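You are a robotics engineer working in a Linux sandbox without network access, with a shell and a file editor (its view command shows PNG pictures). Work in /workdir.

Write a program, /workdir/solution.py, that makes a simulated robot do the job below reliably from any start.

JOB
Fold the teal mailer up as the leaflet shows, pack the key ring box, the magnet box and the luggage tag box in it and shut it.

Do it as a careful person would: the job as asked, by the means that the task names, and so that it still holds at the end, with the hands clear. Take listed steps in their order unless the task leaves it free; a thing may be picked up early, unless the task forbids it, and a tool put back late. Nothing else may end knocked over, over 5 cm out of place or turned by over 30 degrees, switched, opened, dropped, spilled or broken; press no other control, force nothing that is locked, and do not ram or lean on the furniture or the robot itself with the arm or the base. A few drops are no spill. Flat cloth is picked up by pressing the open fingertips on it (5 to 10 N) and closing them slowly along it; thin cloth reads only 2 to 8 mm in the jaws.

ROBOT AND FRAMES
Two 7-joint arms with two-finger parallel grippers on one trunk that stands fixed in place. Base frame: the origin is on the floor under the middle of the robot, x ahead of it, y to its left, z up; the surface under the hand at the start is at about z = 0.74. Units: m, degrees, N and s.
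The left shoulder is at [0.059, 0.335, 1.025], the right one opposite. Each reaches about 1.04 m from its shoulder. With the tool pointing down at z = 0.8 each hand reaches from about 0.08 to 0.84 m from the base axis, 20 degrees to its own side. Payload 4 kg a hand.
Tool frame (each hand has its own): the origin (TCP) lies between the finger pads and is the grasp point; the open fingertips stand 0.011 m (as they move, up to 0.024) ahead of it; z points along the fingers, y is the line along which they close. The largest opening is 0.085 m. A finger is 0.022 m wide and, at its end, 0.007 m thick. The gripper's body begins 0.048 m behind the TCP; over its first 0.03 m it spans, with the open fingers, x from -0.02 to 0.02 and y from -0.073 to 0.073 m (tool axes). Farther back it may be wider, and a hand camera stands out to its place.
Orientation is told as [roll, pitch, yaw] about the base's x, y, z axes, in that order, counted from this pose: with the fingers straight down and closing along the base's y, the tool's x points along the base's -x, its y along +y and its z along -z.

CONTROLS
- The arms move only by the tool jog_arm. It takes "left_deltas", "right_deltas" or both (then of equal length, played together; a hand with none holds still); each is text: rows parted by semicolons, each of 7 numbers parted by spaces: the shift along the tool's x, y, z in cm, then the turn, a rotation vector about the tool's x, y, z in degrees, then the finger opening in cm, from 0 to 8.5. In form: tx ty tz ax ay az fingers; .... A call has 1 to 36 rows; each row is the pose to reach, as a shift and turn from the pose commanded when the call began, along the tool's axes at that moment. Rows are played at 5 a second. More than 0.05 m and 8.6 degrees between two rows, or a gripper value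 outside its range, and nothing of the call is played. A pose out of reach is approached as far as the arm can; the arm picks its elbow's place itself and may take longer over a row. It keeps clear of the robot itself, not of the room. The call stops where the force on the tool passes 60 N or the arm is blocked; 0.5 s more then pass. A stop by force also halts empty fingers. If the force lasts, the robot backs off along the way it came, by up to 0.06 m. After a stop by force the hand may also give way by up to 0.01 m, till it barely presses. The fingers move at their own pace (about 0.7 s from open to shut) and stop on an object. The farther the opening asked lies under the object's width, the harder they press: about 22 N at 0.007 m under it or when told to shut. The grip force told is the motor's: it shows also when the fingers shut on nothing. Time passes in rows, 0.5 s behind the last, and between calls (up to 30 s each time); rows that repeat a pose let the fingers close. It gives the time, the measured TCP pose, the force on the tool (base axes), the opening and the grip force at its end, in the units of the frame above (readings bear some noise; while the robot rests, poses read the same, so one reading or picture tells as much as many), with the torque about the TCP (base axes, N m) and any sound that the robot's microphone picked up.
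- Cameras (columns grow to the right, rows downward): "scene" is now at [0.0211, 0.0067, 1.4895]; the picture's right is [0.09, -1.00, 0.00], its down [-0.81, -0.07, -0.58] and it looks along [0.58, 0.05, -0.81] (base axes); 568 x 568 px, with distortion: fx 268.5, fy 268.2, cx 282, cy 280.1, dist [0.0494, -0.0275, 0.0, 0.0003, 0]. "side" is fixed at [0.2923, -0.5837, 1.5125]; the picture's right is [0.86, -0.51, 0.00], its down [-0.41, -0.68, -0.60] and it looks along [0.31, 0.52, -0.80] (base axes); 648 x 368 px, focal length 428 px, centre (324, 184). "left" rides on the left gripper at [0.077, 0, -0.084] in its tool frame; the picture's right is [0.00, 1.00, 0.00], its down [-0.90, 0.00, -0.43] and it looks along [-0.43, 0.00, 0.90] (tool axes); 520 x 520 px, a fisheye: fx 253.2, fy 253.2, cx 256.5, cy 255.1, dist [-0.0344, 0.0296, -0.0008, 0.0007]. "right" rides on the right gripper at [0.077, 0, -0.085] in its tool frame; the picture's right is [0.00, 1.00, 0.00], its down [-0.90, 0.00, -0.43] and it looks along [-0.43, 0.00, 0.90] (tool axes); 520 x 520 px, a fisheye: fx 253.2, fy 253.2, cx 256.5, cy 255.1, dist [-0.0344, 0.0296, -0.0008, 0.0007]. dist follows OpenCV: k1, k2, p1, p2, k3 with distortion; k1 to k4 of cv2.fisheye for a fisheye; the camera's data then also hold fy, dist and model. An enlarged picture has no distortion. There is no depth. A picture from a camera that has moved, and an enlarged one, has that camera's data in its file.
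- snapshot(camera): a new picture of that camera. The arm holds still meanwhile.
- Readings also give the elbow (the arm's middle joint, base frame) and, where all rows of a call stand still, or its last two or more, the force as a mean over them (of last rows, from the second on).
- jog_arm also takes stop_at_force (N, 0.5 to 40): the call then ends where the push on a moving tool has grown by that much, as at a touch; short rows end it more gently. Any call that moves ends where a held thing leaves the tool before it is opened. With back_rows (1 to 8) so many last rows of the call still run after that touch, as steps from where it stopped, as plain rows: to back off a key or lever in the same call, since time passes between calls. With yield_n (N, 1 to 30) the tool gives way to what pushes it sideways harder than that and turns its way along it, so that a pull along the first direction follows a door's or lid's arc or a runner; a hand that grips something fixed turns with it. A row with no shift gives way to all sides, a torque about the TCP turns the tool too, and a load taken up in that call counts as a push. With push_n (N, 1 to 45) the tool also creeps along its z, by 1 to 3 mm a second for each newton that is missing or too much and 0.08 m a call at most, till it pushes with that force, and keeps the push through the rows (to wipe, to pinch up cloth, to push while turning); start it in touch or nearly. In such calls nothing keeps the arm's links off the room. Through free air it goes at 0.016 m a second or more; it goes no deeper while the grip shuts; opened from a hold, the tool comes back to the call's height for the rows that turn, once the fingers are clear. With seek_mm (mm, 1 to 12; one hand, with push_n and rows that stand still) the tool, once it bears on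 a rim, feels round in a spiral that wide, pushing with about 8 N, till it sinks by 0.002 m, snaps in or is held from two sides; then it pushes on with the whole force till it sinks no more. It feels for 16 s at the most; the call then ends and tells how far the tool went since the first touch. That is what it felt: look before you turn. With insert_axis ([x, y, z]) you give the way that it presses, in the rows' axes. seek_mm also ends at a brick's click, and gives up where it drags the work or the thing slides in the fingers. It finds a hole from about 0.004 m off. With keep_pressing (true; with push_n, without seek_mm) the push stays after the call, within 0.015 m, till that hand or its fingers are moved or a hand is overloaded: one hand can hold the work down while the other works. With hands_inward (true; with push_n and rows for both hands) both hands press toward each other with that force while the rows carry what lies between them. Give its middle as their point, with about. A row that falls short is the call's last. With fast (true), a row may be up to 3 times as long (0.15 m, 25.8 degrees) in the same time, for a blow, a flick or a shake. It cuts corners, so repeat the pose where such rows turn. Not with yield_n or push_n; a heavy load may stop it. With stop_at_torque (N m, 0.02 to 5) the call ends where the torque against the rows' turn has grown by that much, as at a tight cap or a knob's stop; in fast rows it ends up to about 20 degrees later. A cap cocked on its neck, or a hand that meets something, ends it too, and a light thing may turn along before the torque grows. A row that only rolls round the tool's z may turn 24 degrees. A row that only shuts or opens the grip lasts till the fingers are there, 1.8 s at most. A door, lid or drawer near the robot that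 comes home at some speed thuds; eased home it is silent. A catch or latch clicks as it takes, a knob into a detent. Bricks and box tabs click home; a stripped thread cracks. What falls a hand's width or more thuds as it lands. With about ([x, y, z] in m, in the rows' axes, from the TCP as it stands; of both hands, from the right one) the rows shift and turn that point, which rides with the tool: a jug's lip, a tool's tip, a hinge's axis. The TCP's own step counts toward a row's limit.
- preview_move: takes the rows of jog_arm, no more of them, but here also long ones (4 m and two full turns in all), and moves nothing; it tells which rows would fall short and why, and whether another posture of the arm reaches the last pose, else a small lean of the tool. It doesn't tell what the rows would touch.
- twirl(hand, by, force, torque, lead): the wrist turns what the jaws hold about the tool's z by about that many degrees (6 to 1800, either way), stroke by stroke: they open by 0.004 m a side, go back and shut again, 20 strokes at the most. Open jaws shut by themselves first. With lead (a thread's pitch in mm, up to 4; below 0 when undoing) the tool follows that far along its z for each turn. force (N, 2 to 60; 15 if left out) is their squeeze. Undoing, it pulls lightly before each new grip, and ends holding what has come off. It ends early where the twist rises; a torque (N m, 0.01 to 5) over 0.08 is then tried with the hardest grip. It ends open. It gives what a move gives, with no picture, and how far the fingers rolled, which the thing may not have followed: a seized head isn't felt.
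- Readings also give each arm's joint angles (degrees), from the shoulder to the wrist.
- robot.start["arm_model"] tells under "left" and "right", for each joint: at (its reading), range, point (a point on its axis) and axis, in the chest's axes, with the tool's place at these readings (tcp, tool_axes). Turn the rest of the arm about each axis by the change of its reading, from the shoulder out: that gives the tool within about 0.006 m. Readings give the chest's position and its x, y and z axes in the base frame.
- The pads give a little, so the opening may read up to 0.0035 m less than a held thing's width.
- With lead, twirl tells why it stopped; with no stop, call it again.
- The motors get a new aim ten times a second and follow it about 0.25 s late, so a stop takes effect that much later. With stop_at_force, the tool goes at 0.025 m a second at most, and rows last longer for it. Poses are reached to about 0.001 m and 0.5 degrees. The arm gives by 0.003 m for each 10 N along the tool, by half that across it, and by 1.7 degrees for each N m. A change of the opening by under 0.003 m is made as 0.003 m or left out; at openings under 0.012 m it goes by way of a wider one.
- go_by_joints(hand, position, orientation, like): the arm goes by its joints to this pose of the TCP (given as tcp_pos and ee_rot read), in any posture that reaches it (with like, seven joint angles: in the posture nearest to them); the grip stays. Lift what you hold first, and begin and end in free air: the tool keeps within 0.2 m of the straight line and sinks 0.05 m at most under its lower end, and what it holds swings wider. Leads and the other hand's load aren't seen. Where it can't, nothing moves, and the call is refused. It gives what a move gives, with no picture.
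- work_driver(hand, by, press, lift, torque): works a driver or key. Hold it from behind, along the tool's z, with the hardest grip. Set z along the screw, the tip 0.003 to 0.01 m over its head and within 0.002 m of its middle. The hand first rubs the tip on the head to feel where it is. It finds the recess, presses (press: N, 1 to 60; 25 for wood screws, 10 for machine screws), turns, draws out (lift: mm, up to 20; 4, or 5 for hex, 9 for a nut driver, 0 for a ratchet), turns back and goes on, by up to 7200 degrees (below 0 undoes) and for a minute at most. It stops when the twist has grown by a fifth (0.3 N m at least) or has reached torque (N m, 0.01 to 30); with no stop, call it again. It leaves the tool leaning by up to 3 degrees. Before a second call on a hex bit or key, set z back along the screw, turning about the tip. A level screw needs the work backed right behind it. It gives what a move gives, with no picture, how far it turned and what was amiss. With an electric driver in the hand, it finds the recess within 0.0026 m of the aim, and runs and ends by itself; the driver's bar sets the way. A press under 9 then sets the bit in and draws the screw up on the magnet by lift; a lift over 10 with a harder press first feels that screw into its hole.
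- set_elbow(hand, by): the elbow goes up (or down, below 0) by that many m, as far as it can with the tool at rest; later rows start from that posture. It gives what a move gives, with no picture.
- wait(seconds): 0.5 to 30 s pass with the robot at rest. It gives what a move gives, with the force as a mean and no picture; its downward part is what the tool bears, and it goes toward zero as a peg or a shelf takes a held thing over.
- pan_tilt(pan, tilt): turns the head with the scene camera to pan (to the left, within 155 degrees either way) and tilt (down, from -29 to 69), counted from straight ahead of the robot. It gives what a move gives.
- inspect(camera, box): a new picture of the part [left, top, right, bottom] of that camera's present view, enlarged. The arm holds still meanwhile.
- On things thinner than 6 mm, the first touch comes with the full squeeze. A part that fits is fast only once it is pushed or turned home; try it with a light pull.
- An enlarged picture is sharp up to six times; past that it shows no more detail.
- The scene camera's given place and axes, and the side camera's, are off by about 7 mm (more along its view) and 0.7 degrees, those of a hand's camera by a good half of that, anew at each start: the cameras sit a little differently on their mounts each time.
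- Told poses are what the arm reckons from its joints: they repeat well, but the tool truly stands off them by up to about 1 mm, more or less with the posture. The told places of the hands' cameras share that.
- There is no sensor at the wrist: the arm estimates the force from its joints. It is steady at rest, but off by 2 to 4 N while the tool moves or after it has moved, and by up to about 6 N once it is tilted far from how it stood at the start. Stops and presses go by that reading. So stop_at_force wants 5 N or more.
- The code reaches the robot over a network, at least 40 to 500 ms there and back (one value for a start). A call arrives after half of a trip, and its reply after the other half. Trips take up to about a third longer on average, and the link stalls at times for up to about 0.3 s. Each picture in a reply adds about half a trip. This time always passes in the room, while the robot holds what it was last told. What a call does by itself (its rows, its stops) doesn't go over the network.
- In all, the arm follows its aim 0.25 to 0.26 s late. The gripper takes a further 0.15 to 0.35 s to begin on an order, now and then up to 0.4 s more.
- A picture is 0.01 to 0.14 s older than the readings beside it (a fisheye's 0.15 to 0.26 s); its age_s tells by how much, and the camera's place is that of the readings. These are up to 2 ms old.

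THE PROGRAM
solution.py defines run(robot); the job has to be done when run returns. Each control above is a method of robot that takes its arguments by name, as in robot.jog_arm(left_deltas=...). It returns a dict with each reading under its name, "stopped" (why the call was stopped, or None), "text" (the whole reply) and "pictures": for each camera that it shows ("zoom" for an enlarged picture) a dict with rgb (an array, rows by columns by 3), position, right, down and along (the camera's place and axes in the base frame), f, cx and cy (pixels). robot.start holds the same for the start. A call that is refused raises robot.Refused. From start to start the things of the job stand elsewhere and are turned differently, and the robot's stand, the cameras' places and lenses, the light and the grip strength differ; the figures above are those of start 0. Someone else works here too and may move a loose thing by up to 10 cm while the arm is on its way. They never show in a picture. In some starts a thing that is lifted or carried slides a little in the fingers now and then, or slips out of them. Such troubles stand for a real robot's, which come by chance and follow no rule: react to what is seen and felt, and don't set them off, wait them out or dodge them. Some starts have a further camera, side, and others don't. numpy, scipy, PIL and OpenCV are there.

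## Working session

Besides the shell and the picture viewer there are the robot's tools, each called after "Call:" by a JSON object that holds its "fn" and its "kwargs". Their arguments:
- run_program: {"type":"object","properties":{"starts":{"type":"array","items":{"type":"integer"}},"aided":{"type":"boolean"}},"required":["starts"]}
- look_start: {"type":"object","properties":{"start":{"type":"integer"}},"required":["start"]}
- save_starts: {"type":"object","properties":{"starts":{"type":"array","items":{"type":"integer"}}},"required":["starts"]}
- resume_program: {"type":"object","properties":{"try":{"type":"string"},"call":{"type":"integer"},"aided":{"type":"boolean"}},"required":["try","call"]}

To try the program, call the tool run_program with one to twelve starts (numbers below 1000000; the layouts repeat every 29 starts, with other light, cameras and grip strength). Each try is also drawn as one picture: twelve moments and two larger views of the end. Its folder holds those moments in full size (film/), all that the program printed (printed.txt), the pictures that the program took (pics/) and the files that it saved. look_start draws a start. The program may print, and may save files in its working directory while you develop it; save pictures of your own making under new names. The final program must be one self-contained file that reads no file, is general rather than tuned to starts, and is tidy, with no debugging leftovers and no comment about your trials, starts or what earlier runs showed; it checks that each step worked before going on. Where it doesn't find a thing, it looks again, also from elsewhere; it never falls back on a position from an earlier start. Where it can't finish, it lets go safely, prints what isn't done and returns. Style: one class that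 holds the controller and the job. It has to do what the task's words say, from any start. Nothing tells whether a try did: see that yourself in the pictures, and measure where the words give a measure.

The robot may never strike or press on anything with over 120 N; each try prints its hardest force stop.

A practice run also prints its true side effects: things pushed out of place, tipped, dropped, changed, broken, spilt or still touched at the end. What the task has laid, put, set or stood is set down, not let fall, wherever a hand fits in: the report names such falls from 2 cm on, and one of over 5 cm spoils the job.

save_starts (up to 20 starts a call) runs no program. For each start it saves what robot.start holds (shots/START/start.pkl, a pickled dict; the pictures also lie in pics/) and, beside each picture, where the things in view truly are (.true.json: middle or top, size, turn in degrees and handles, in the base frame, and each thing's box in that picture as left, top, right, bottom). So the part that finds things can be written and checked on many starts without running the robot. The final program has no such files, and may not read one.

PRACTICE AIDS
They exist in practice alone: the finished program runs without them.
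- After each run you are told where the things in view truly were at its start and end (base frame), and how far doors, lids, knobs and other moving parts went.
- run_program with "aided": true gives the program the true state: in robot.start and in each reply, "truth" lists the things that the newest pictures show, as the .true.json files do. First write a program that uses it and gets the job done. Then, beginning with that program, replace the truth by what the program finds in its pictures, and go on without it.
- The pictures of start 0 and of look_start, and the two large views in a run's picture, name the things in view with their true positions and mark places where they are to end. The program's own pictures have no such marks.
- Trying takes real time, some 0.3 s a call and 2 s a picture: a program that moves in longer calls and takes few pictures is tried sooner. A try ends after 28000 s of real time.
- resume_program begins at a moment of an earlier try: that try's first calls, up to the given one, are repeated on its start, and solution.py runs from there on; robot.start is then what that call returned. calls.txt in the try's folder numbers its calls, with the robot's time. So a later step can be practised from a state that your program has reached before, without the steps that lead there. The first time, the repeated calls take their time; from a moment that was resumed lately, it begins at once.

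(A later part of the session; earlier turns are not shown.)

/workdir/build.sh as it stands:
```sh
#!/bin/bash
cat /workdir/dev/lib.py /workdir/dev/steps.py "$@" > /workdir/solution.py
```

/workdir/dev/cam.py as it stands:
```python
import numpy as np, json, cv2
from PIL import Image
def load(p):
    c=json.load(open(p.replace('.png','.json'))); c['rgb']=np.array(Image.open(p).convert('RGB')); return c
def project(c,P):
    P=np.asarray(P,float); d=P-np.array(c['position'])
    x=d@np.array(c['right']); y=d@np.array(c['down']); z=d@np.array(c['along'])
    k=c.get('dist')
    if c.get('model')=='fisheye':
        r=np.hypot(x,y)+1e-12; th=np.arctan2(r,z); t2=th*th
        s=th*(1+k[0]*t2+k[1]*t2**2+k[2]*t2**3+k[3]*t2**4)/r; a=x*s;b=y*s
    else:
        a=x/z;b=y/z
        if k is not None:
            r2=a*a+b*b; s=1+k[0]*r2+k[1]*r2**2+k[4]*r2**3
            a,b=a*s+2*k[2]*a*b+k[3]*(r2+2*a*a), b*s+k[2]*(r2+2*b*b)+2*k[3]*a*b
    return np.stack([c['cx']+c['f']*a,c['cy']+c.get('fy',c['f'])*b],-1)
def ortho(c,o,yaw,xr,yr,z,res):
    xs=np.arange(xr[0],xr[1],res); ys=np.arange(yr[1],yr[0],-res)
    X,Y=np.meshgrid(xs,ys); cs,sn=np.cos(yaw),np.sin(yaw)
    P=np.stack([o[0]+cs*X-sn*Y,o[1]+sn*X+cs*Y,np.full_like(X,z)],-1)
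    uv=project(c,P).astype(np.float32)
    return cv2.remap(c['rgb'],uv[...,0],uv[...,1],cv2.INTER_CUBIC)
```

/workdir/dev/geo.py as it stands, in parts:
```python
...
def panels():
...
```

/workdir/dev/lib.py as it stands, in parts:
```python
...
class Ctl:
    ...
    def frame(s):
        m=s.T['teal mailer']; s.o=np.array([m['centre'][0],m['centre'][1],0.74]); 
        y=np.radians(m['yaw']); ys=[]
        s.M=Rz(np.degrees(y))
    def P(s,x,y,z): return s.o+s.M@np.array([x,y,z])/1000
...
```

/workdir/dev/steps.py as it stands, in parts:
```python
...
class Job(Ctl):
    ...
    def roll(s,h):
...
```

View /workdir/m.png

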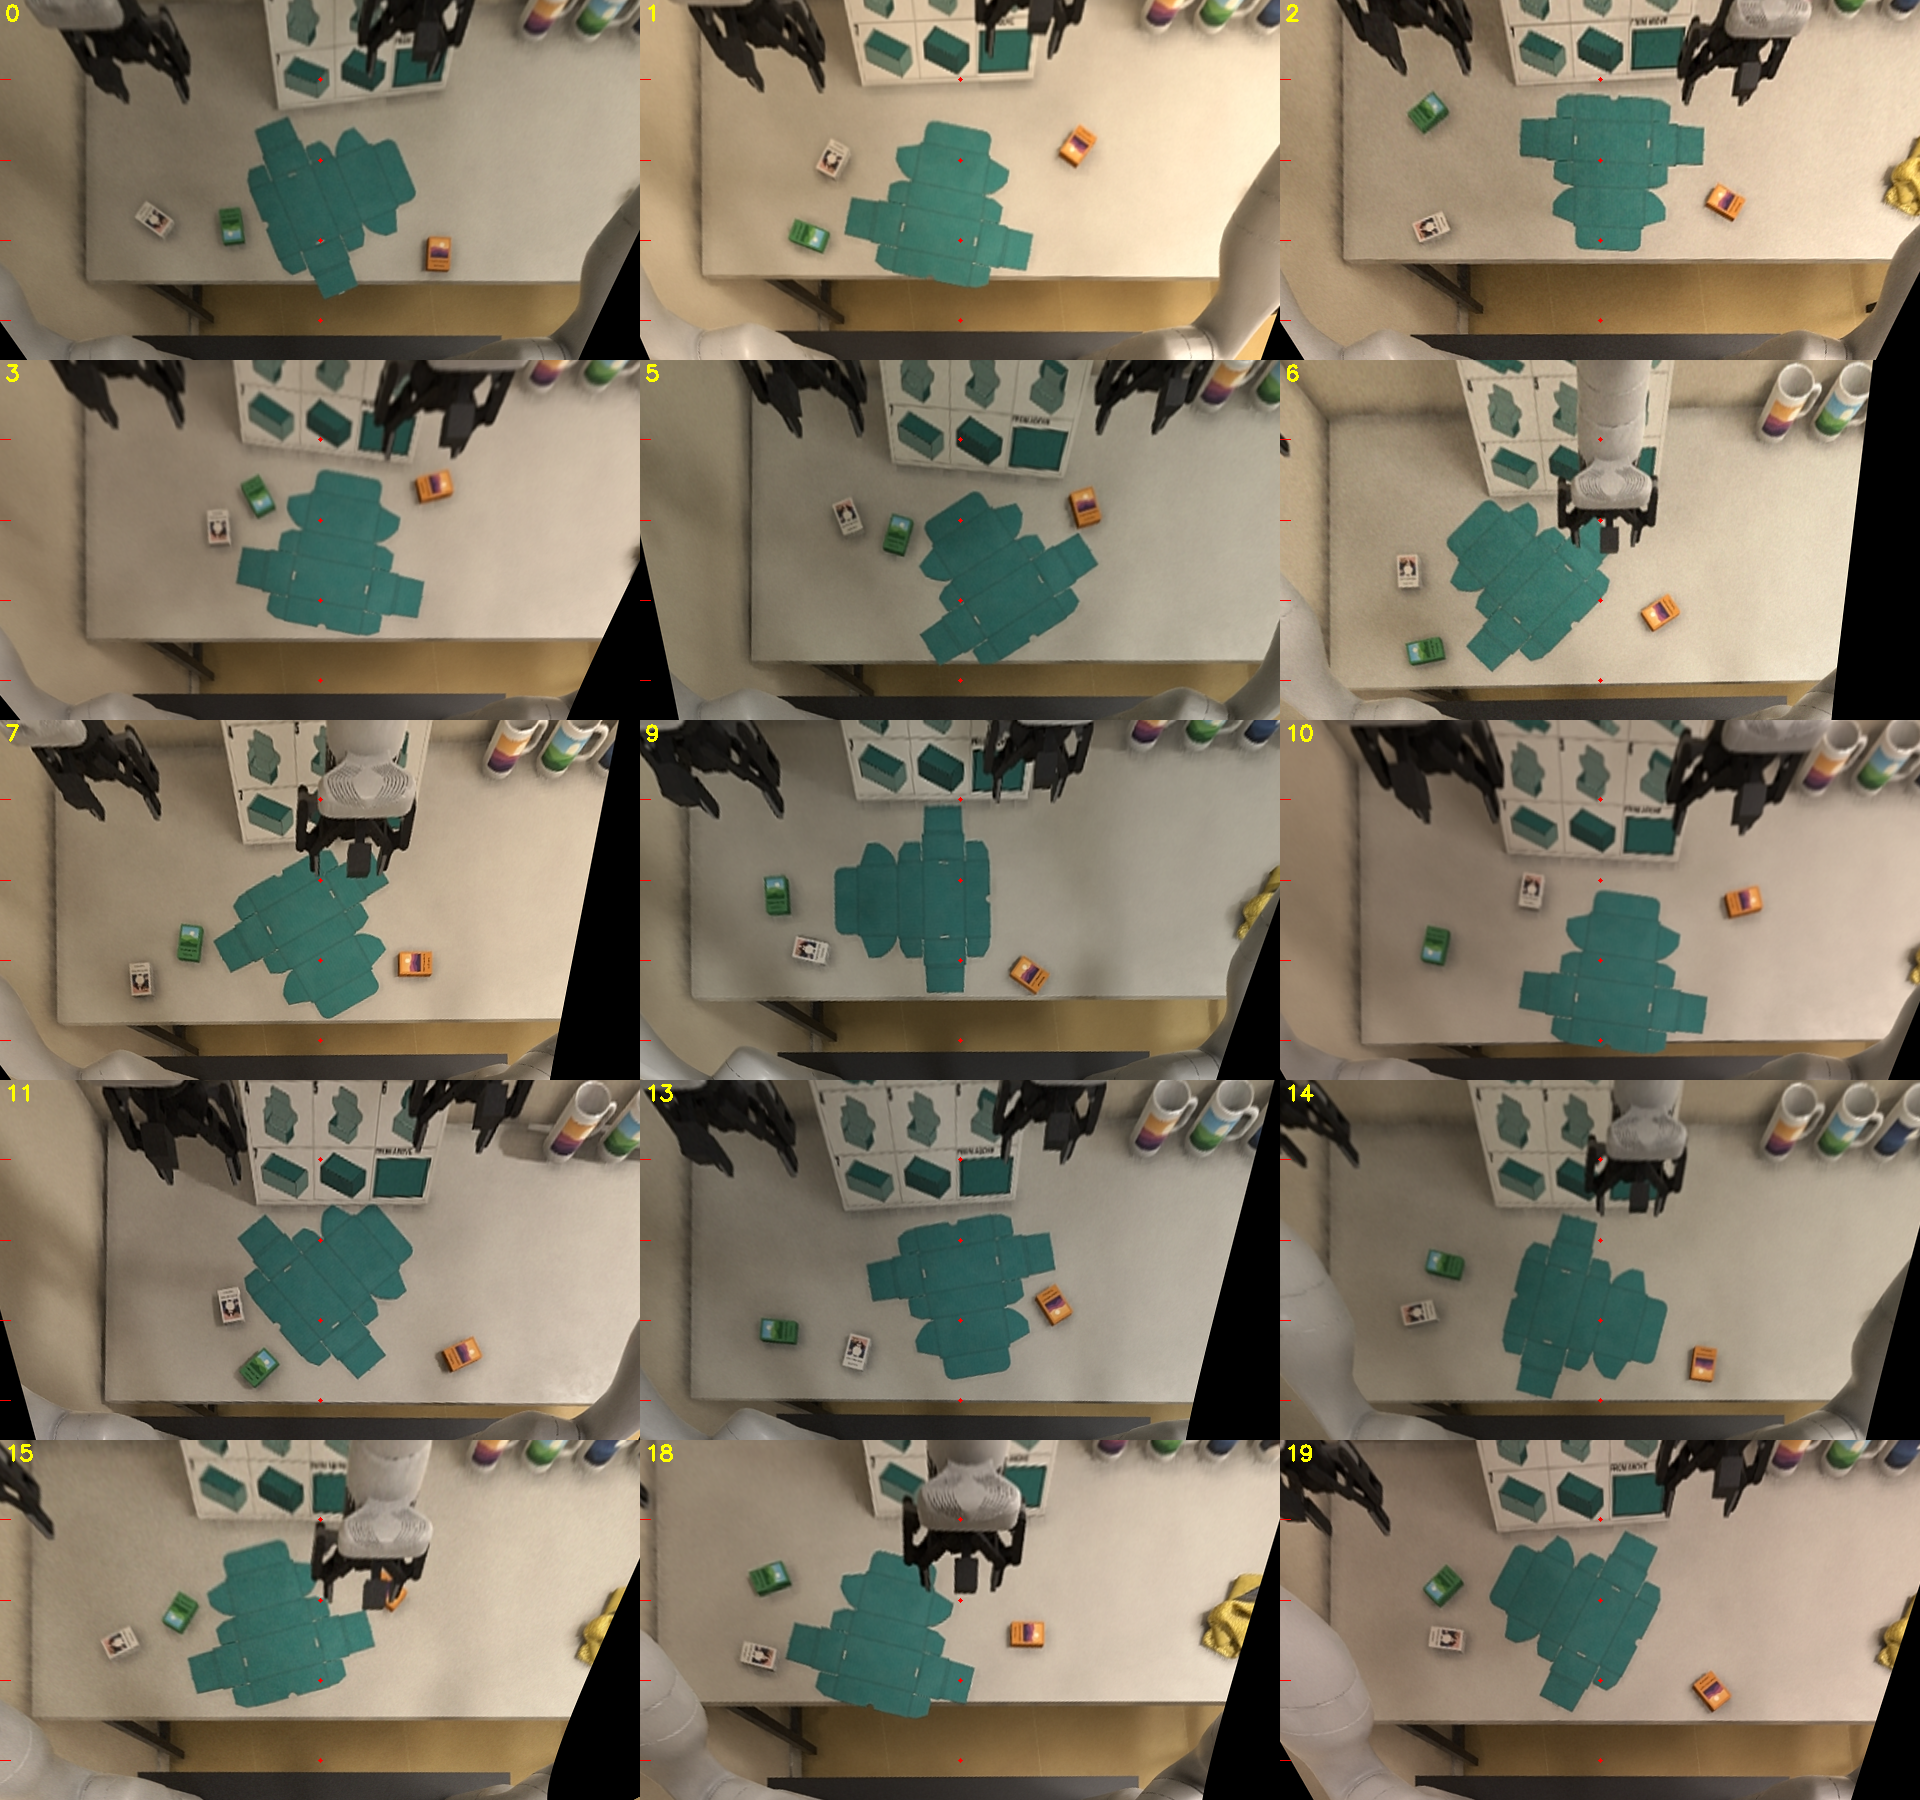

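```bash
mkdir -p /workdir/src; cd /workdir; cat > src/1_head.py <<'E'
"""Folds the teal mailer as its leaflet shows, packs the three gift boxes and shuts it.

Lengths are in mm and angles in degrees. The mailer's frame has its origin on the table under the
middle of the mailer's floor, X to the right, Y toward the lid and Z up. A pose is a tuple of the
TCP's place, the tool's axes (both in the base frame) and the opening of the jaws.
"""
import cv2
import numpy as np
from scipy.optimize import least_squares
from scipy.spatial.transform import Rotation

TABLE = 740.0
HANDS = ('left', 'right')
OTHER = {'left': 'right', 'right': 'left'}
SIDE = {'left': -1, 'right': 1}
FINGERS_DOWN = np.diag([-1.0, 1.0, -1.0])
UP = np.array([0.0, 0.0, 1.0])
SQUARE = -90.0  # the mailer's yaw when its front faces the robot
BOX_HEIGHT = 16.0
BOXES = {'key ring box': (50.0, 80.0), 'magnet box': (55.0, 80.0), 'luggage tag box': (52.0, 84.0)}

# The flat blank: each panel's parent, a point on its crease, the crease's axis and its outline.
MIDDLE_PANELS = {
    'floor': (None, (0, 0), (1, 0), [(-98.2, -51.5), (98.2, -51.5), (98.2, 51.5), (-98.2, 51.5)]),
    'front wall': ('floor', (0, -51.5), (-1, 0), [(-95, -51.5), (-95, -114.7), (-11, -114.7), (-8, -107), (0, -103.7),
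                                                  (8, -107), (11, -114.7), (95, -114.7), (95, -51.5)]),
    'back wall': ('floor', (0, 51.5), (1, 0), [(-95, 51.5), (95, 51.5), (95, 114.5), (-95, 114.5)]),
    'lid': ('back wall', (0, 114.5), (1, 0), [(-87, 114.5), (87, 114.5), (87, 214.3), (-87, 214.3)]),
    'flap': ('lid', (0, 214.3), (1, 0), [(-82, 214.3), (82, 214.3), (82, 251), (76, 264.5), (63, 270.3), (-63, 270.3),
                                         (-76, 264.5), (-82, 251)]),
}
RIGHT_PANELS = {
    'front ear': ('front wall', (95, 0), (0, -1), [(95, -112.5), (118, -110.5), (141.5, -97), (141.5, -57.5),
                                                   (138, -54), (95, -54)]),
    'back ear': ('back wall', (95, 0), (0, -1), [(95, 54), (138, 54), (141.5, 57.5), (141.5, 97), (118, 110.5),
                                                 (95, 112.5)]),
    'wing': ('lid', (87, 0), (0, -1), [(87, 117.5), (100, 120.5), (114, 129), (127, 141.5), (140, 158), (140, 188),
                                       (87, 207.5)]),
    'outer wall': ('floor', (98.2, 0), (0, -1), [(98.2, -52.5), (161.3, -52.5), (161.3, 52.5), (98.2, 52.5)]),
    'wall top': ('outer wall', (161.3, 0), (0, -1), [(161.3, -48.5), (168.1, -48.5), (168.1, 48.5), (161.3, 48.5)]),
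    'inner wall': ('wall top', (168.1, 0), (0, -1), [(168.1, -48.3), (228, -45.3), (228, -11), (231, -9), (231, 9),
                                                     (228, 11), (228, 45.3), (168.1, 48.3)]),
}


def sin(angle):
    return np.sin(np.radians(angle))


def cos(angle):
    return np.cos(np.radians(angle))


def wrap(angle, period=360):
    return (angle + period / 2) % period - period / 2


def unit(vectors):
    return vectors / (np.linalg.norm(vectors, axis=-1, keepdims=True) + 1e-12)


def turn(x=0.0, y=0.0, z=0.0):
    """The matrix of a rotation vector."""
    return cv2.Rodrigues(np.radians([x, y, z]))[0]


def rotation_vector(matrix):
    return np.degrees(Rotation.from_matrix(matrix).as_rotvec())


class MailerJob:
    """The controller, the eyes and the steps of the job."""

    class Trouble(Exception):
        """A step did not work."""

    def __init__(self, robot):
        self.robot = robot
        self.reading = robot.start
        self.aim = {hand: self.measured(hand) for hand in HANDS}
        self.mounts = {camera: np.zeros(6) for camera in ('scene',) + HANDS}
        self.overview = None
        self.place = np.array([450.0, 0.0, SQUARE])
        self.boxes = {}
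        self.packed = {}
        self.carrying = False
        self.heard = []
        self.build_model()
E
cat > src/2_see.py <<'E'

    # ------------------------------------------------------------------ pictures

    @staticmethod
    def prepare(picture, camera):
        """A picture with its camera's data, balanced so that the table is white."""
        rgb = picture['rgb'].astype(np.float32)
        brightness = rgb[::4, ::4].sum(2)
        rgb /= np.median(rgb[::4, ::4][brightness >= np.percentile(brightness, 60)], axis=0)
        rgb = cv2.GaussianBlur(rgb, (0, 0), 0.7)
        cool = (rgb[..., 1] + rgb[..., 2]) / 2
        return dict(picture, camera=camera, rgb=rgb, position=1000 * np.array(picture['position']),
                    axes=np.array([picture['right'], picture['down'], picture['along']]),
                    teal=cool - rgb[..., 0],
                    is_teal=(rgb[..., 1:].min(2) > 1.35 * rgb[..., 0] + 0.01).astype(np.float32))

    def eye(self, view):
        return view['position'] + self.mounts[view['camera']][:3] @ view['axes']

    def project(self, view, points):
        local = (points - self.eye(view)) @ view['axes'].T @ turn(*self.mounts[view['camera']][3:])
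        across, depth, k = local[..., :2], local[..., 2:], view.get('dist')
        radius = np.linalg.norm(across, axis=-1, keepdims=True) + 1e-9
        if k is not None and view['model'] == 'fisheye':
            angle = np.arctan2(radius, depth)
            reach = angle * np.polyval([*k[::-1], 1], angle ** 2)
        else:
            reach = np.minimum(radius / np.maximum(depth, 1), 2.0)
            if k is not None:
                reach = reach * np.polyval([k[4], k[1], k[0], 1], reach ** 2)
        return across / radius * reach * [view['f'], view.get('fy', view['f'])] + [view['cx'], view['cy']]

    @staticmethod
    def sample(image, pixels):
        """The image's values at an array of pixels; NaN outside the picture."""
        grid = pixels.reshape(-1, pixels.shape[-2], 2).astype(np.float32)
        values = cv2.remap(image, grid, None, cv2.INTER_LINEAR, borderValue=(np.nan,) * 3)
        return values.reshape(pixels.shape[:-1] + image.shape[2:])

    def from_above(self, view, channel, xs, ys, height=0):
        """A channel laid out on a level plane; the rows follow xs and the columns ys."""
        grid = np.stack(np.broadcast_arrays(xs[:, None], ys[None], TABLE + height), -1)
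        return self.sample(view[channel], self.project(view, grid))

    def snapshot(self, camera):
        return self.prepare(self.robot.snapshot(camera=camera)['pictures'][camera], camera)

    def close_up(self, points, margin=25):
        """An enlarged picture of the head camera that holds these points."""
        pixels = self.project(self.overview, points)
        rows, columns = self.overview['teal'].shape
        half = min(np.ptp(pixels, axis=0).max() / 2 + margin, rows / 2 - 1)
        middle = np.clip((pixels.min(0) + pixels.max(0)) / 2, half, [columns - 1 - half, rows - 1 - half])
        box = [int(v) for v in (*(middle - half), *(middle + half))]
        return self.prepare(self.robot.inspect(camera='scene', box=box)['pictures']['zoom'], 'scene')

    # ------------------------------------------------------------------ the mailer's model

    def build_model(self):
        """The panels, a map of the flat blank and points along every panel's rim."""
        self.panels = dict(MIDDLE_PANELS)
        for side, sign in SIDE.items():
            for name, (parent, pivot, axis, outline) in RIGHT_PANELS.items():
                self.panels[f'{side} {name}'] = (
                    f'{side} {parent}' if parent in RIGHT_PANELS else parent, (sign * pivot[0], 0), (0, sign * axis[1]),
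                    [(sign * x, y) for x, y in outline][::sign])
        self.folds = dict.fromkeys(self.panels, 0.0)
        self.chart = np.zeros((600, 600), np.uint8)
        rim = []
        for index, (_, _, _, outline) in enumerate(self.panels.values()):
            corners = np.array(outline, float)
            cv2.fillPoly(self.chart, [np.int32(16 * (corners + 300))], index + 1, shift=4)
            for a, b in zip(corners, np.roll(corners, -1, 0)):
                count, along = int(np.linalg.norm(b - a) / 5), unit(b - a)
                rim += [(index, *(a + (b - a) * (k + 0.5) / count), along[1], -along[0]) for k in range(count)]
        rim = np.array(rim)
        self.rim_panel = rim[:, 0].astype(int)
        self.rim_points = np.c_[rim[:, 1:3], np.full(len(rim), 1.5)]
        self.rim_outward = np.c_[rim[:, 3:], np.zeros(len(rim))]
        self.rim_is_cut = self.charted(self.rim_points + 1.5 * self.rim_outward) == 0

    def charted(self, points):
        cells = np.clip(np.round(points[..., :2]) + 300, 0, 599).astype(int)
        return self.chart[cells[..., 1], cells[..., 0]]

    @property
    def axes(self):
        return turn(z=self.place[2])

    def point(self, x, y, z):
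        """A point of the mailer's frame in the base frame."""
        return np.array([*self.place[:2], TABLE]) + self.axes @ [x, y, z]

    def local(self, points):
        return (points - self.point(0, 0, 0)) @ self.axes

    def frames(self):
        """Each panel's rotation and shift from the flat blank to the base frame."""
        frames = {None: (self.axes, self.point(0, 0, 0))}
        for name, (parent, pivot, axis, _) in self.panels.items():
            fold, pivot = turn(*np.multiply(axis, self.folds[name])), np.array([*pivot, 1.5])
            rotation, shift = frames[parent]
            frames[name] = rotation @ fold, shift + rotation @ (pivot - fold @ pivot)
        return [np.array([frames[name][part] for name in self.panels]) for part in (0, 1)]

    def rim(self, eye):
        """The rim points on the faces turned to the eye, with their outward and facing directions."""
        rotations, shifts = (part[self.rim_panel] for part in self.frames())
        points = np.einsum('nij,nj->ni', rotations, self.rim_points) + shifts
        facing = rotations[:, :, 2] * np.sign(np.sum(rotations[:, :, 2] * (eye - points), 1, keepdims=True))
        return points + 1.5 * facing, np.einsum('nij,nj->ni', rotations, self.rim_outward), facing

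    def card_ahead(self, eye, points):
        """How far before each point (behind it, if negative) the line of sight first meets card."""
        rays, first = unit(points - eye), np.full(len(points), 1e6)
        for index, (rotation, shift) in enumerate(zip(*self.frames())):
            start, way = (eye - shift) @ rotation, rays @ rotation
            length = (1.5 - start[2]) / (way[:, 2] + 1e-9)
            hit = (self.charted(start + length[:, None] * way) == index + 1) & (length > 0)
            first[hit] = np.minimum(first, length)[hit]
        return np.linalg.norm(points - eye, axis=1) - first

    def contour(self, view):
        """Where teal should end in this view: rim indices, pixels and outward directions."""
        eye = self.eye(view)
        points, outward, facing = self.rim(eye)
        sight = unit(eye - points)
        slant = np.sum(sight * facing, 1, keepdims=True)
        along = np.cross(outward, facing)
        away = np.cross(sight, along)
        away = unit(away * np.sign(np.sum(away * outward, 1, keepdims=True)))
        shown = (self.card_ahead(eye, points - 3 * outward) < 0) & (self.card_ahead(eye, points + 2 * away) < 4)
        clear = self.card_ahead(eye, points + 4 * away) < -1e4
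        cut_shows = self.rim_is_cut & (np.sum(sight * outward, 1) > 0.35)
        chosen = np.flatnonzero(shown & (clear | cut_shows) & (slant[:, 0] > 0.08))
        pixels = self.project(view, points[chosen])
        tangents = unit(self.project(view, (points + along)[chosen]) - pixels)
        normals = tangents[:, ::-1] * [1, -1]
        normals *= np.sign(np.sum(normals * (self.project(view, (points + away)[chosen]) - pixels), 1, keepdims=True))
        return chosen, pixels, normals

    def find_edges(self, image, pixels, normals, reach):
        """The offset along each normal at which the image falls most steeply, and that fall."""
        offsets = np.arange(-reach - 1, reach + 1.1, 0.5)
        line = pixels[:, None] + offsets[:, None] * normals[:, None]
        beside = normals[:, None, ::-1] * [1, -1]
        profile = sum(self.sample(image, line + k * beside) for k in (-1.5, 0, 1.5)) / 3
        fall = np.nan_to_num(profile[:, :-4] - profile[:, 4:])
        offsets = offsets[2:-2]
        best = np.argmax(fall * np.exp(-0.5 * (offsets / reach) ** 2), 1)
        rows, inner = np.arange(len(best)), np.clip(best, 1, len(offsets) - 2)
        before, peak, after = (fall[rows, inner + k] for k in (-1, 0, 1))
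        shift = np.clip((after - before) / np.maximum(4 * peak - 2 * before - 2 * after, 1e-6), -1, 1)
        return offsets[inner] + shift / 2, peak

    def support(self, view, reach=1.5):
        """The rim points that should show in the view and, for each, how well it does (0 to 1)."""
        chosen, pixels, normals = self.contour(view)
        if not len(chosen):
            return chosen, np.zeros(0)
        fall = self.find_edges(view['teal'], pixels, normals, reach)[1]
        inside = np.nan_to_num(self.sample(view['is_teal'], pixels - (reach + 1.5) * normals))
        return chosen, np.clip(fall / 0.05 - 0.3, 0, 1) * inside

    def fit(self, views, creases=(), cameras=(), reaches=(10, 5, 2.5)):
        """Moves the model (and the cameras' mounts) until its contour lies on the pictures' edges."""
        def assign(values):
            self.place = values[:3].copy()
            self.folds.update(zip(creases, values[3:]))
            self.mounts.update(zip(cameras, values[3 + len(creases):].reshape(-1, 6).copy()))

        def misses(values):
            assign(values)
            gaps = [np.sum((self.project(view, self.rim(self.eye(view))[0][chosen]) - pixels) * normals, 1)
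                    for view, chosen, pixels, normals in matches]
            gaps = np.concatenate(gaps)
            return np.r_[np.sign(gaps) * np.sqrt(np.log1p((4 * gaps / reach) ** 2)), (values - expected) / leeway]

        values = np.r_[self.place, [self.folds[c] for c in creases], [v for c in cameras for v in self.mounts[c]]]
        expected = np.r_[values[:3 + len(creases)], np.zeros(6 * len(cameras))]
        leeway = np.r_[10, 10, 5, [10] * len(creases), [4, 4, 4, 0.4, 0.4, 0.4] * len(cameras)]
        for reach in reaches:
            matches = []
            for view in views:
                chosen, pixels, normals = self.contour(view)
                offsets, fall = self.find_edges(view['teal'], pixels, normals, reach)
                pixels = pixels + offsets[:, None] * normals
                good = (fall > 0.03) & (self.sample(view['is_teal'], pixels - 2.5 * normals) > 0.5)
                matches.append((view, chosen[good], pixels[good], normals[good]))
            values = least_squares(misses, values, x_scale=leeway, max_nfev=8).x
            assign(values)
        return np.mean(np.concatenate([self.support(view)[1] for view in views]))

    def scan(self, view, crease, angles):
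        """Sets a crease to the angle that the view bears out best."""
        scores = []
        for angle in angles:
            self.folds[crease] = angle
            scores.append(np.sum(self.support(view, 2)[1] - 0.3))
        self.folds[crease] = float(angles[np.argmax(scores)])

    def search(self, view, yaws, cell=4):
        """Sets the model to the place on the table where its shape covers most teal."""
        xs, ys = np.arange(-100.0, 1150, cell), np.arange(-900.0, 900, cell)
        teal = np.nan_to_num(self.from_above(view, 'is_teal', xs, ys))
        eye, best, size = self.eye(view), (-np.inf, self.place), 800 // cell + 1
        for yaw in yaws:
            self.place = np.r_[self.place[:2], yaw]
            shape = np.zeros((size, size), np.uint8)
            for (_, _, _, outline), rotation, shift in zip(self.panels.values(), *self.frames()):
                corners = np.c_[outline, np.full(len(outline), 1.5)] @ rotation.T + shift
                shadow = eye + (corners - eye) * (TABLE - eye[2]) / (corners[:, 2:] - eye[2])
                cv2.fillPoly(shape, [np.int32(np.round((shadow[:, 1::-1] - self.place[1::-1]) / cell) + size // 2)], 1)
            scores = cv2.filter2D(teal, -1, 2.0 * shape - cv2.dilate(shape, np.ones((9, 9), np.uint8)))
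            row, column = np.unravel_index(np.argmax(scores), scores.shape)
            if scores[row, column] > best[0]:
                best = scores[row, column], np.array([xs[row], ys[column], yaw])
        self.place = best[1]
E
cat > dev/off.py <<'E'
import sys,os,pickle,json,time,types
sys.path.insert(0,'/workdir/dev')
import numpy as np, cv2
from PIL import Image
np.set_printoptions(suppress=True,linewidth=200,precision=1)
import glob
src=''.join(open(f).read() for f in sorted(glob.glob('/workdir/src/[0-9]_*.py')))
exec(compile(src,'all','exec'))
from cam import load
class Fake:
    def __init__(s,i=8): s.start=pickle.load(open(f'/workdir/shots/{i}/start.pkl','rb'))
if not hasattr(MailerJob,'measured'): MailerJob.measured=lambda s,h:None
def truth(i):
    t=json.load(open(f'/workdir/shots/{i}/pics/000_scene.true.json')); return {x['name']:x for x in t['things']}
def draw(j,v,S=1):
    im=np.clip(v['rgb']*200,0,255).astype(np.uint8); im=cv2.resize(im,None,fx=S,fy=S,interpolation=cv2.INTER_CUBIC)
    ch,px,n=j.contour(v); sup=j.support(v)[1]
    for p,s in zip(px,sup): cv2.circle(im,tuple(int(a) for a in np.clip(((p+0.5)*S-0.5)*16,-1e5,1e5)),16,(255,255,0) if s>0.5 else (255,0,0),-1,cv2.LINE_AA,4)
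    return im
def sheet(ims,cols=3,size=600,labels=None):
    ims=[cv2.resize(i,(size,size*ims[0].shape[0]//ims[0].shape[1]),interpolation=cv2.INTER_AREA) for i in ims]
    for k,l in enumerate(labels or []): cv2.putText(ims[k],str(l),(4,16),0,0.5,(0,0,255),1,cv2.LINE_AA)
    ims+=[ims[0]*0]*(-len(ims)%cols)
    Image.fromarray(np.vstack([np.hstack(ims[k:k+cols]) for k in range(0,len(ims),cols)])).save('/workdir/m.png')
E
cat > dev/t1.py <<'E'
from off import *
for i in range(20):
    j=MailerJob(Fake(i)); P=j.robot.start['pictures']; v=j.prepare(P['scene'],'scene'); t0=time.time()
    j.search(v,np.arange(0,360,6)); t1=time.time(); p0=j.place.copy(); q=j.fit([v],reaches=(4,2))
    m=truth(i)['teal mailer']; T=np.r_[np.array(m['centre'][:2])*1000,m['yaw']]
    e=lambda p:np.r_[p[:2]-T[:2],wrap(p[2]-T[2])]
    p1=j.place.copy()
    vs=[v]+[j.prepare(P[h],h) for h in HANDS]
    q2=j.fit(vs,cameras=('scene',)+HANDS,reaches=(12,12,6,3,2))
    print(i,e(p0),e(p1),round(q,2),'|',e(j.place),round(q2,2),j.mounts['scene'],round(t1-t0,1),round(time.time()-t1,1))
E
python3 dev/t1.py
```

```text
0 [-2.  9.  2.] [-2.4  8.6  0.4] 0.98 | [3.  0.3 0.4] 0.98 [ 4.4 -3.4 -8.5  0.1  0.2 -0.1] 0.6 1.2
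1 [14. 11. -1.] [11.8  8.3 -0.4] 0.98 | [ 2.3 -2.2 -0. ] 0.98 [ 2.2  0.3 -8.6 -0.6  0.5 -0.3] 0.6 1.3
2 [ 0. 17.  3.] [ 2.8 11.7  0.3] 0.93 | [4.5 0.6 0.4] 0.92 [ 2.9  2.9 -7.5  0.3  0.5 -0.2] 0.6 1.2
3 [ 6.  4. -1.] [6.5 3.3 0.2] 0.98 | [ 1.3 -1.   0.2] 0.99 [ 0.6  1.3 -2.8 -0.2  0.2 -0.1] 0.6 1.0
4 [-9.  1.  0.] [-7.6 -0.2  0.4] 0.98 | [-1.3 -3.   0.2] 0.89 [-1.1  0.5 -2.4  0.5  0.2  0.1] 0.6 1.0
5 [ 1. -8. -3.] [  2.8 -12.5  -0.3] 0.98 | [-1.8 -1.5 -0.3] 0.92 [-0.   0.1  2.6 -0.3 -0.7  0.1] 0.6 1.1
6 [-13.   3.   3.] [-12.2   3.1   0.9] 0.9 | [-2.   1.3  0.3] 0.89 [ 4.2  4.  -5.9  0.8  0.1  0.5] 0.6 1.1
7 [-5. -2.  1.] [-2.1 -4.1  0.6] 0.87 | [ 3.3 -0.2  0. ] 0.94 [ 1.4 -2.4 -9.3  0.3 -0.4  0.5] 0.6 1.1
8 [ 5. 16. -1.] [ 4.6 16.8 -0.6] 0.98 | [-0.3  0.9  0.2] 0.98 [ 4.4  2.5  4.  -0.1  0.6 -0.8] 0.6 1.3
9 [12. -6. -1.] [10.7 -4.6 -0.2] 0.99 | [ 1.8 -4.9 -0.4] 0.93 [-1.4  1.4 -3.7 -0.4  0.   0.2] 0.7 1.3
10 [-1.  9.  3.] [-3.2 13.1  1. ] 0.98 | [-1.   0.5  0.7] 0.99 [ 3.  -2.5  2.2 -0.1  0.7  0.2] 0.7 1.3
11 [-5. -1.  1.] [-2.6  0.6 -0.4] 0.99 | [ 2.4 -2.7 -0.2] 0.97 [ 0.5 -0.2  2.2  0.3  0.2 -0.2] 0.6 1.1
12 [-7.  6. -3.] [-8.8  2.7 -0.3] 0.98 | [-1.1 -1.  -0.4] 0.99 [ 0.7  0.9 -9.3  0.6  0.1  0.2] 0.6 1.2
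13 [ 3. -8.  2.] [ 2.7 -8.6 -0.2] 0.94 | [ 4.5 -4.7 -0.1] 0.97 [ 3.3  0.3  6.8  0.1 -0.4 -0.1] 0.6 1.1
14 [-8. -1.  3.] [-0.6  1.   0.4] 0.98 | [-1.1 -0.7  0.2] 0.79 [  0.3   3.4 -11.5   0.3  -0.   -0. ] 0.6 1.2
15 [11. -9.  3.] [ 9.5 -7.3 -0.1] 0.95 | [ 2.1 -4.6  0.1] 0.92 [-0.5  5.7 -7.1  0.1 -0.3 -0.1] 0.6 1.3
16 [  5. -23.   2.] [  5.9 -19.3  -0.2] 0.98 | [ 0.1 -7.6 -0.1] 0.96 [-5.2  6.3 -7.8  0.1 -0.5 -0. ] 0.6 1.3
17 [ 4. -8.  2.] [ 5.  -6.5  0.2] 0.98 | [ 2.4 -1.2 -0.3] 0.94 [-1.5 -2.6 -9.3 -0.  -0.2  0.8] 0.6 1.1
18 [-5. 19.  2.] [-3.9 18.6 -0. ] 0.96 | [-4.7  3.  -0.2] 0.95 [ 1.1  0.4 -0.8 -0.2  0.8 -0.1] 0.5 1.2
19 [-1.  0. -3.] [ 0.9 -2.9 -0.5] 0.99 | [-1.   1.1 -0.6] 0.95 [ 0.9  2.7 -2.3  0.1 -0.3  0.2] 0.6 1.2
```

```bash
cd /workdir; cat > dev/t2.py <<'E'
from off import *
j=MailerJob(Fake(8)); P=j.robot.start['pictures']; v=j.prepare(P['scene'],'scene')
j.search(v,np.arange(0,360,6)); j.fit([v],reaches=(4,2)); j.fit([v]+[j.prepare(P[h],h) for h in HANDS],cameras=('scene',)+HANDS,reaches=(12,12,6,3,2))
def L(p):
    c=load(f'/workdir/runs/{p}.png'); c['position']=np.array(c['position']); return j.prepare(c,'scene')
ims=[];lab=[]
def go(p,folds,scan,place=None):
    v=L(p); t0=time.time()
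    for k,a in folds.items():
        for n in j.folds:
            if n.endswith(k): j.folds[n]=a
    if place is not None: j.place=np.array(place,float)
    else: j.search(v,j.place[2]+np.arange(-12,13,4))
    j.fit([v],reaches=(12,6))
    for c in scan: j.scan(v,c,np.arange(-30,160,3.))
    q=j.fit([v],scan)
    print(p,j.place,round(q,2),{c:round(j.folds[c]) for c in scan},round(time.time()-t0,1)); ims.append(draw(j,v)); lab.append(p)
j.place=np.array([420,-50,-90.])
go('026_start8/pics/119_zoom',{'back wall':90,'front wall':90},['back wall','front wall','left back ear','left front ear','right front ear','right back ear'])
go('027_start8/pics/156_zoom',{'right front ear':90,'right back ear':90},['back wall','front wall','left back ear','left front ear','right front ear','right back ear'])
go('028_start8/pics/183_zoom',{' ear':90},['back wall','front wall','left back ear','left front ear','right front ear','right back ear'])
go('028_start8/pics/225_zoom',{'left outer wall':90,'left wall top':90,'left inner wall':90},['right outer wall','left outer wall','right front ear','lid'])
go('036_start8/pics/348_zoom',{'outer wall':90,'wall top':90,'inner wall':90,'wing':90},['lid','left wing','right wing','flap'])
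go('041_start8/pics/386_zoom',{'lid':90,'flap':90},['lid'])
sheet(ims,3,620,lab)
E
python3 dev/t2.py; for r in 026 027 028 036 041; do grep '|' runs/${r}_start8/printed.txt | tail -1 | cut -c1-220; done
```

```text
026_start8/pics/119_zoom [507.5  11.4 -81.8] 0.15 {'back wall': 120, 'front wall': 63, 'left back ear': -30, 'left front ear': 0, 'right front ear': -6, 'right back ear': 11} 1.9
027_start8/pics/156_zoom [474.9   3.9 -91. ] 0.73 {'back wall': 80, 'front wall': 166, 'left back ear': -29, 'left front ear': 73, 'right front ear': 16, 'right back ear': 168} 2.0
028_start8/pics/183_zoom [475.3   3.8 -91. ] 0.73 {'back wall': 80, 'front wall': 165, 'left back ear': 88, 'left front ear': 17, 'right front ear': 16, 'right back ear': 93} 2.0
028_start8/pics/225_zoom [476.    4.1 -91. ] 0.86 {'right outer wall': 2, 'left outer wall': 89, 'right front ear': 16, 'lid': 3} 1.3
036_start8/pics/348_zoom [446.9  -6.3 -90.4] 0.39 {'lid': -4, 'left wing': 90, 'right wing': 90, 'flap': 7} 1.3
041_start8/pics/386_zoom [480.   -7.3 -90.7] 0.47 {'lid': 53} 0.5
moved | bw=85 fw=91 lbe=-25 lfe=-25 l=1 rbe=-51 rfe=-25 tf=1 | d [-7.  8.] -91.0 0 | [  95.4 -186.8   90.2] [ 0.4  0.3 -0.3]
done | bw=81 fw=85 lbe=-25 lfe=-25 l=1 rbe=96 rfe=100 rlw=-1 tf=1 | d [0. 0.] -91.0 0 | [169.   -1.4  38.9] [-0.3  0.1 -1.4]
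out | bw=83 fw=84 lbe=89 lfe=89 liw=103 low=90 lwt=76 rbe=96 rfe=100 rlw=-1 tf=1 | d [-0.  1.] -91.0 0 | [-189.7  -28.8  159.5] [-0.7 -1.7 -2.1]
free | bw=90 fw=89 lbe=89 lfe=89 liw=95 llw=90 low=90 lwt=84 rbe=89 rfe=90 riw=85 rlw=89 row=90 rwt=94 | d [-0.  3.] -91.0 0 | [-219.7  -39.8  150.8] [ 0.5 -0.1 -0.3]
off | fw=89 lfe=90 liw=95 llw=90 low=90 lwt=84 l=91 riw=85 rlw=89 rwt=94 tf=88 | d [ 0. -1.] -91.0 0 | [ 24.9 -51.6 112.7] [ 0.1 -0.3 -1.6]
```

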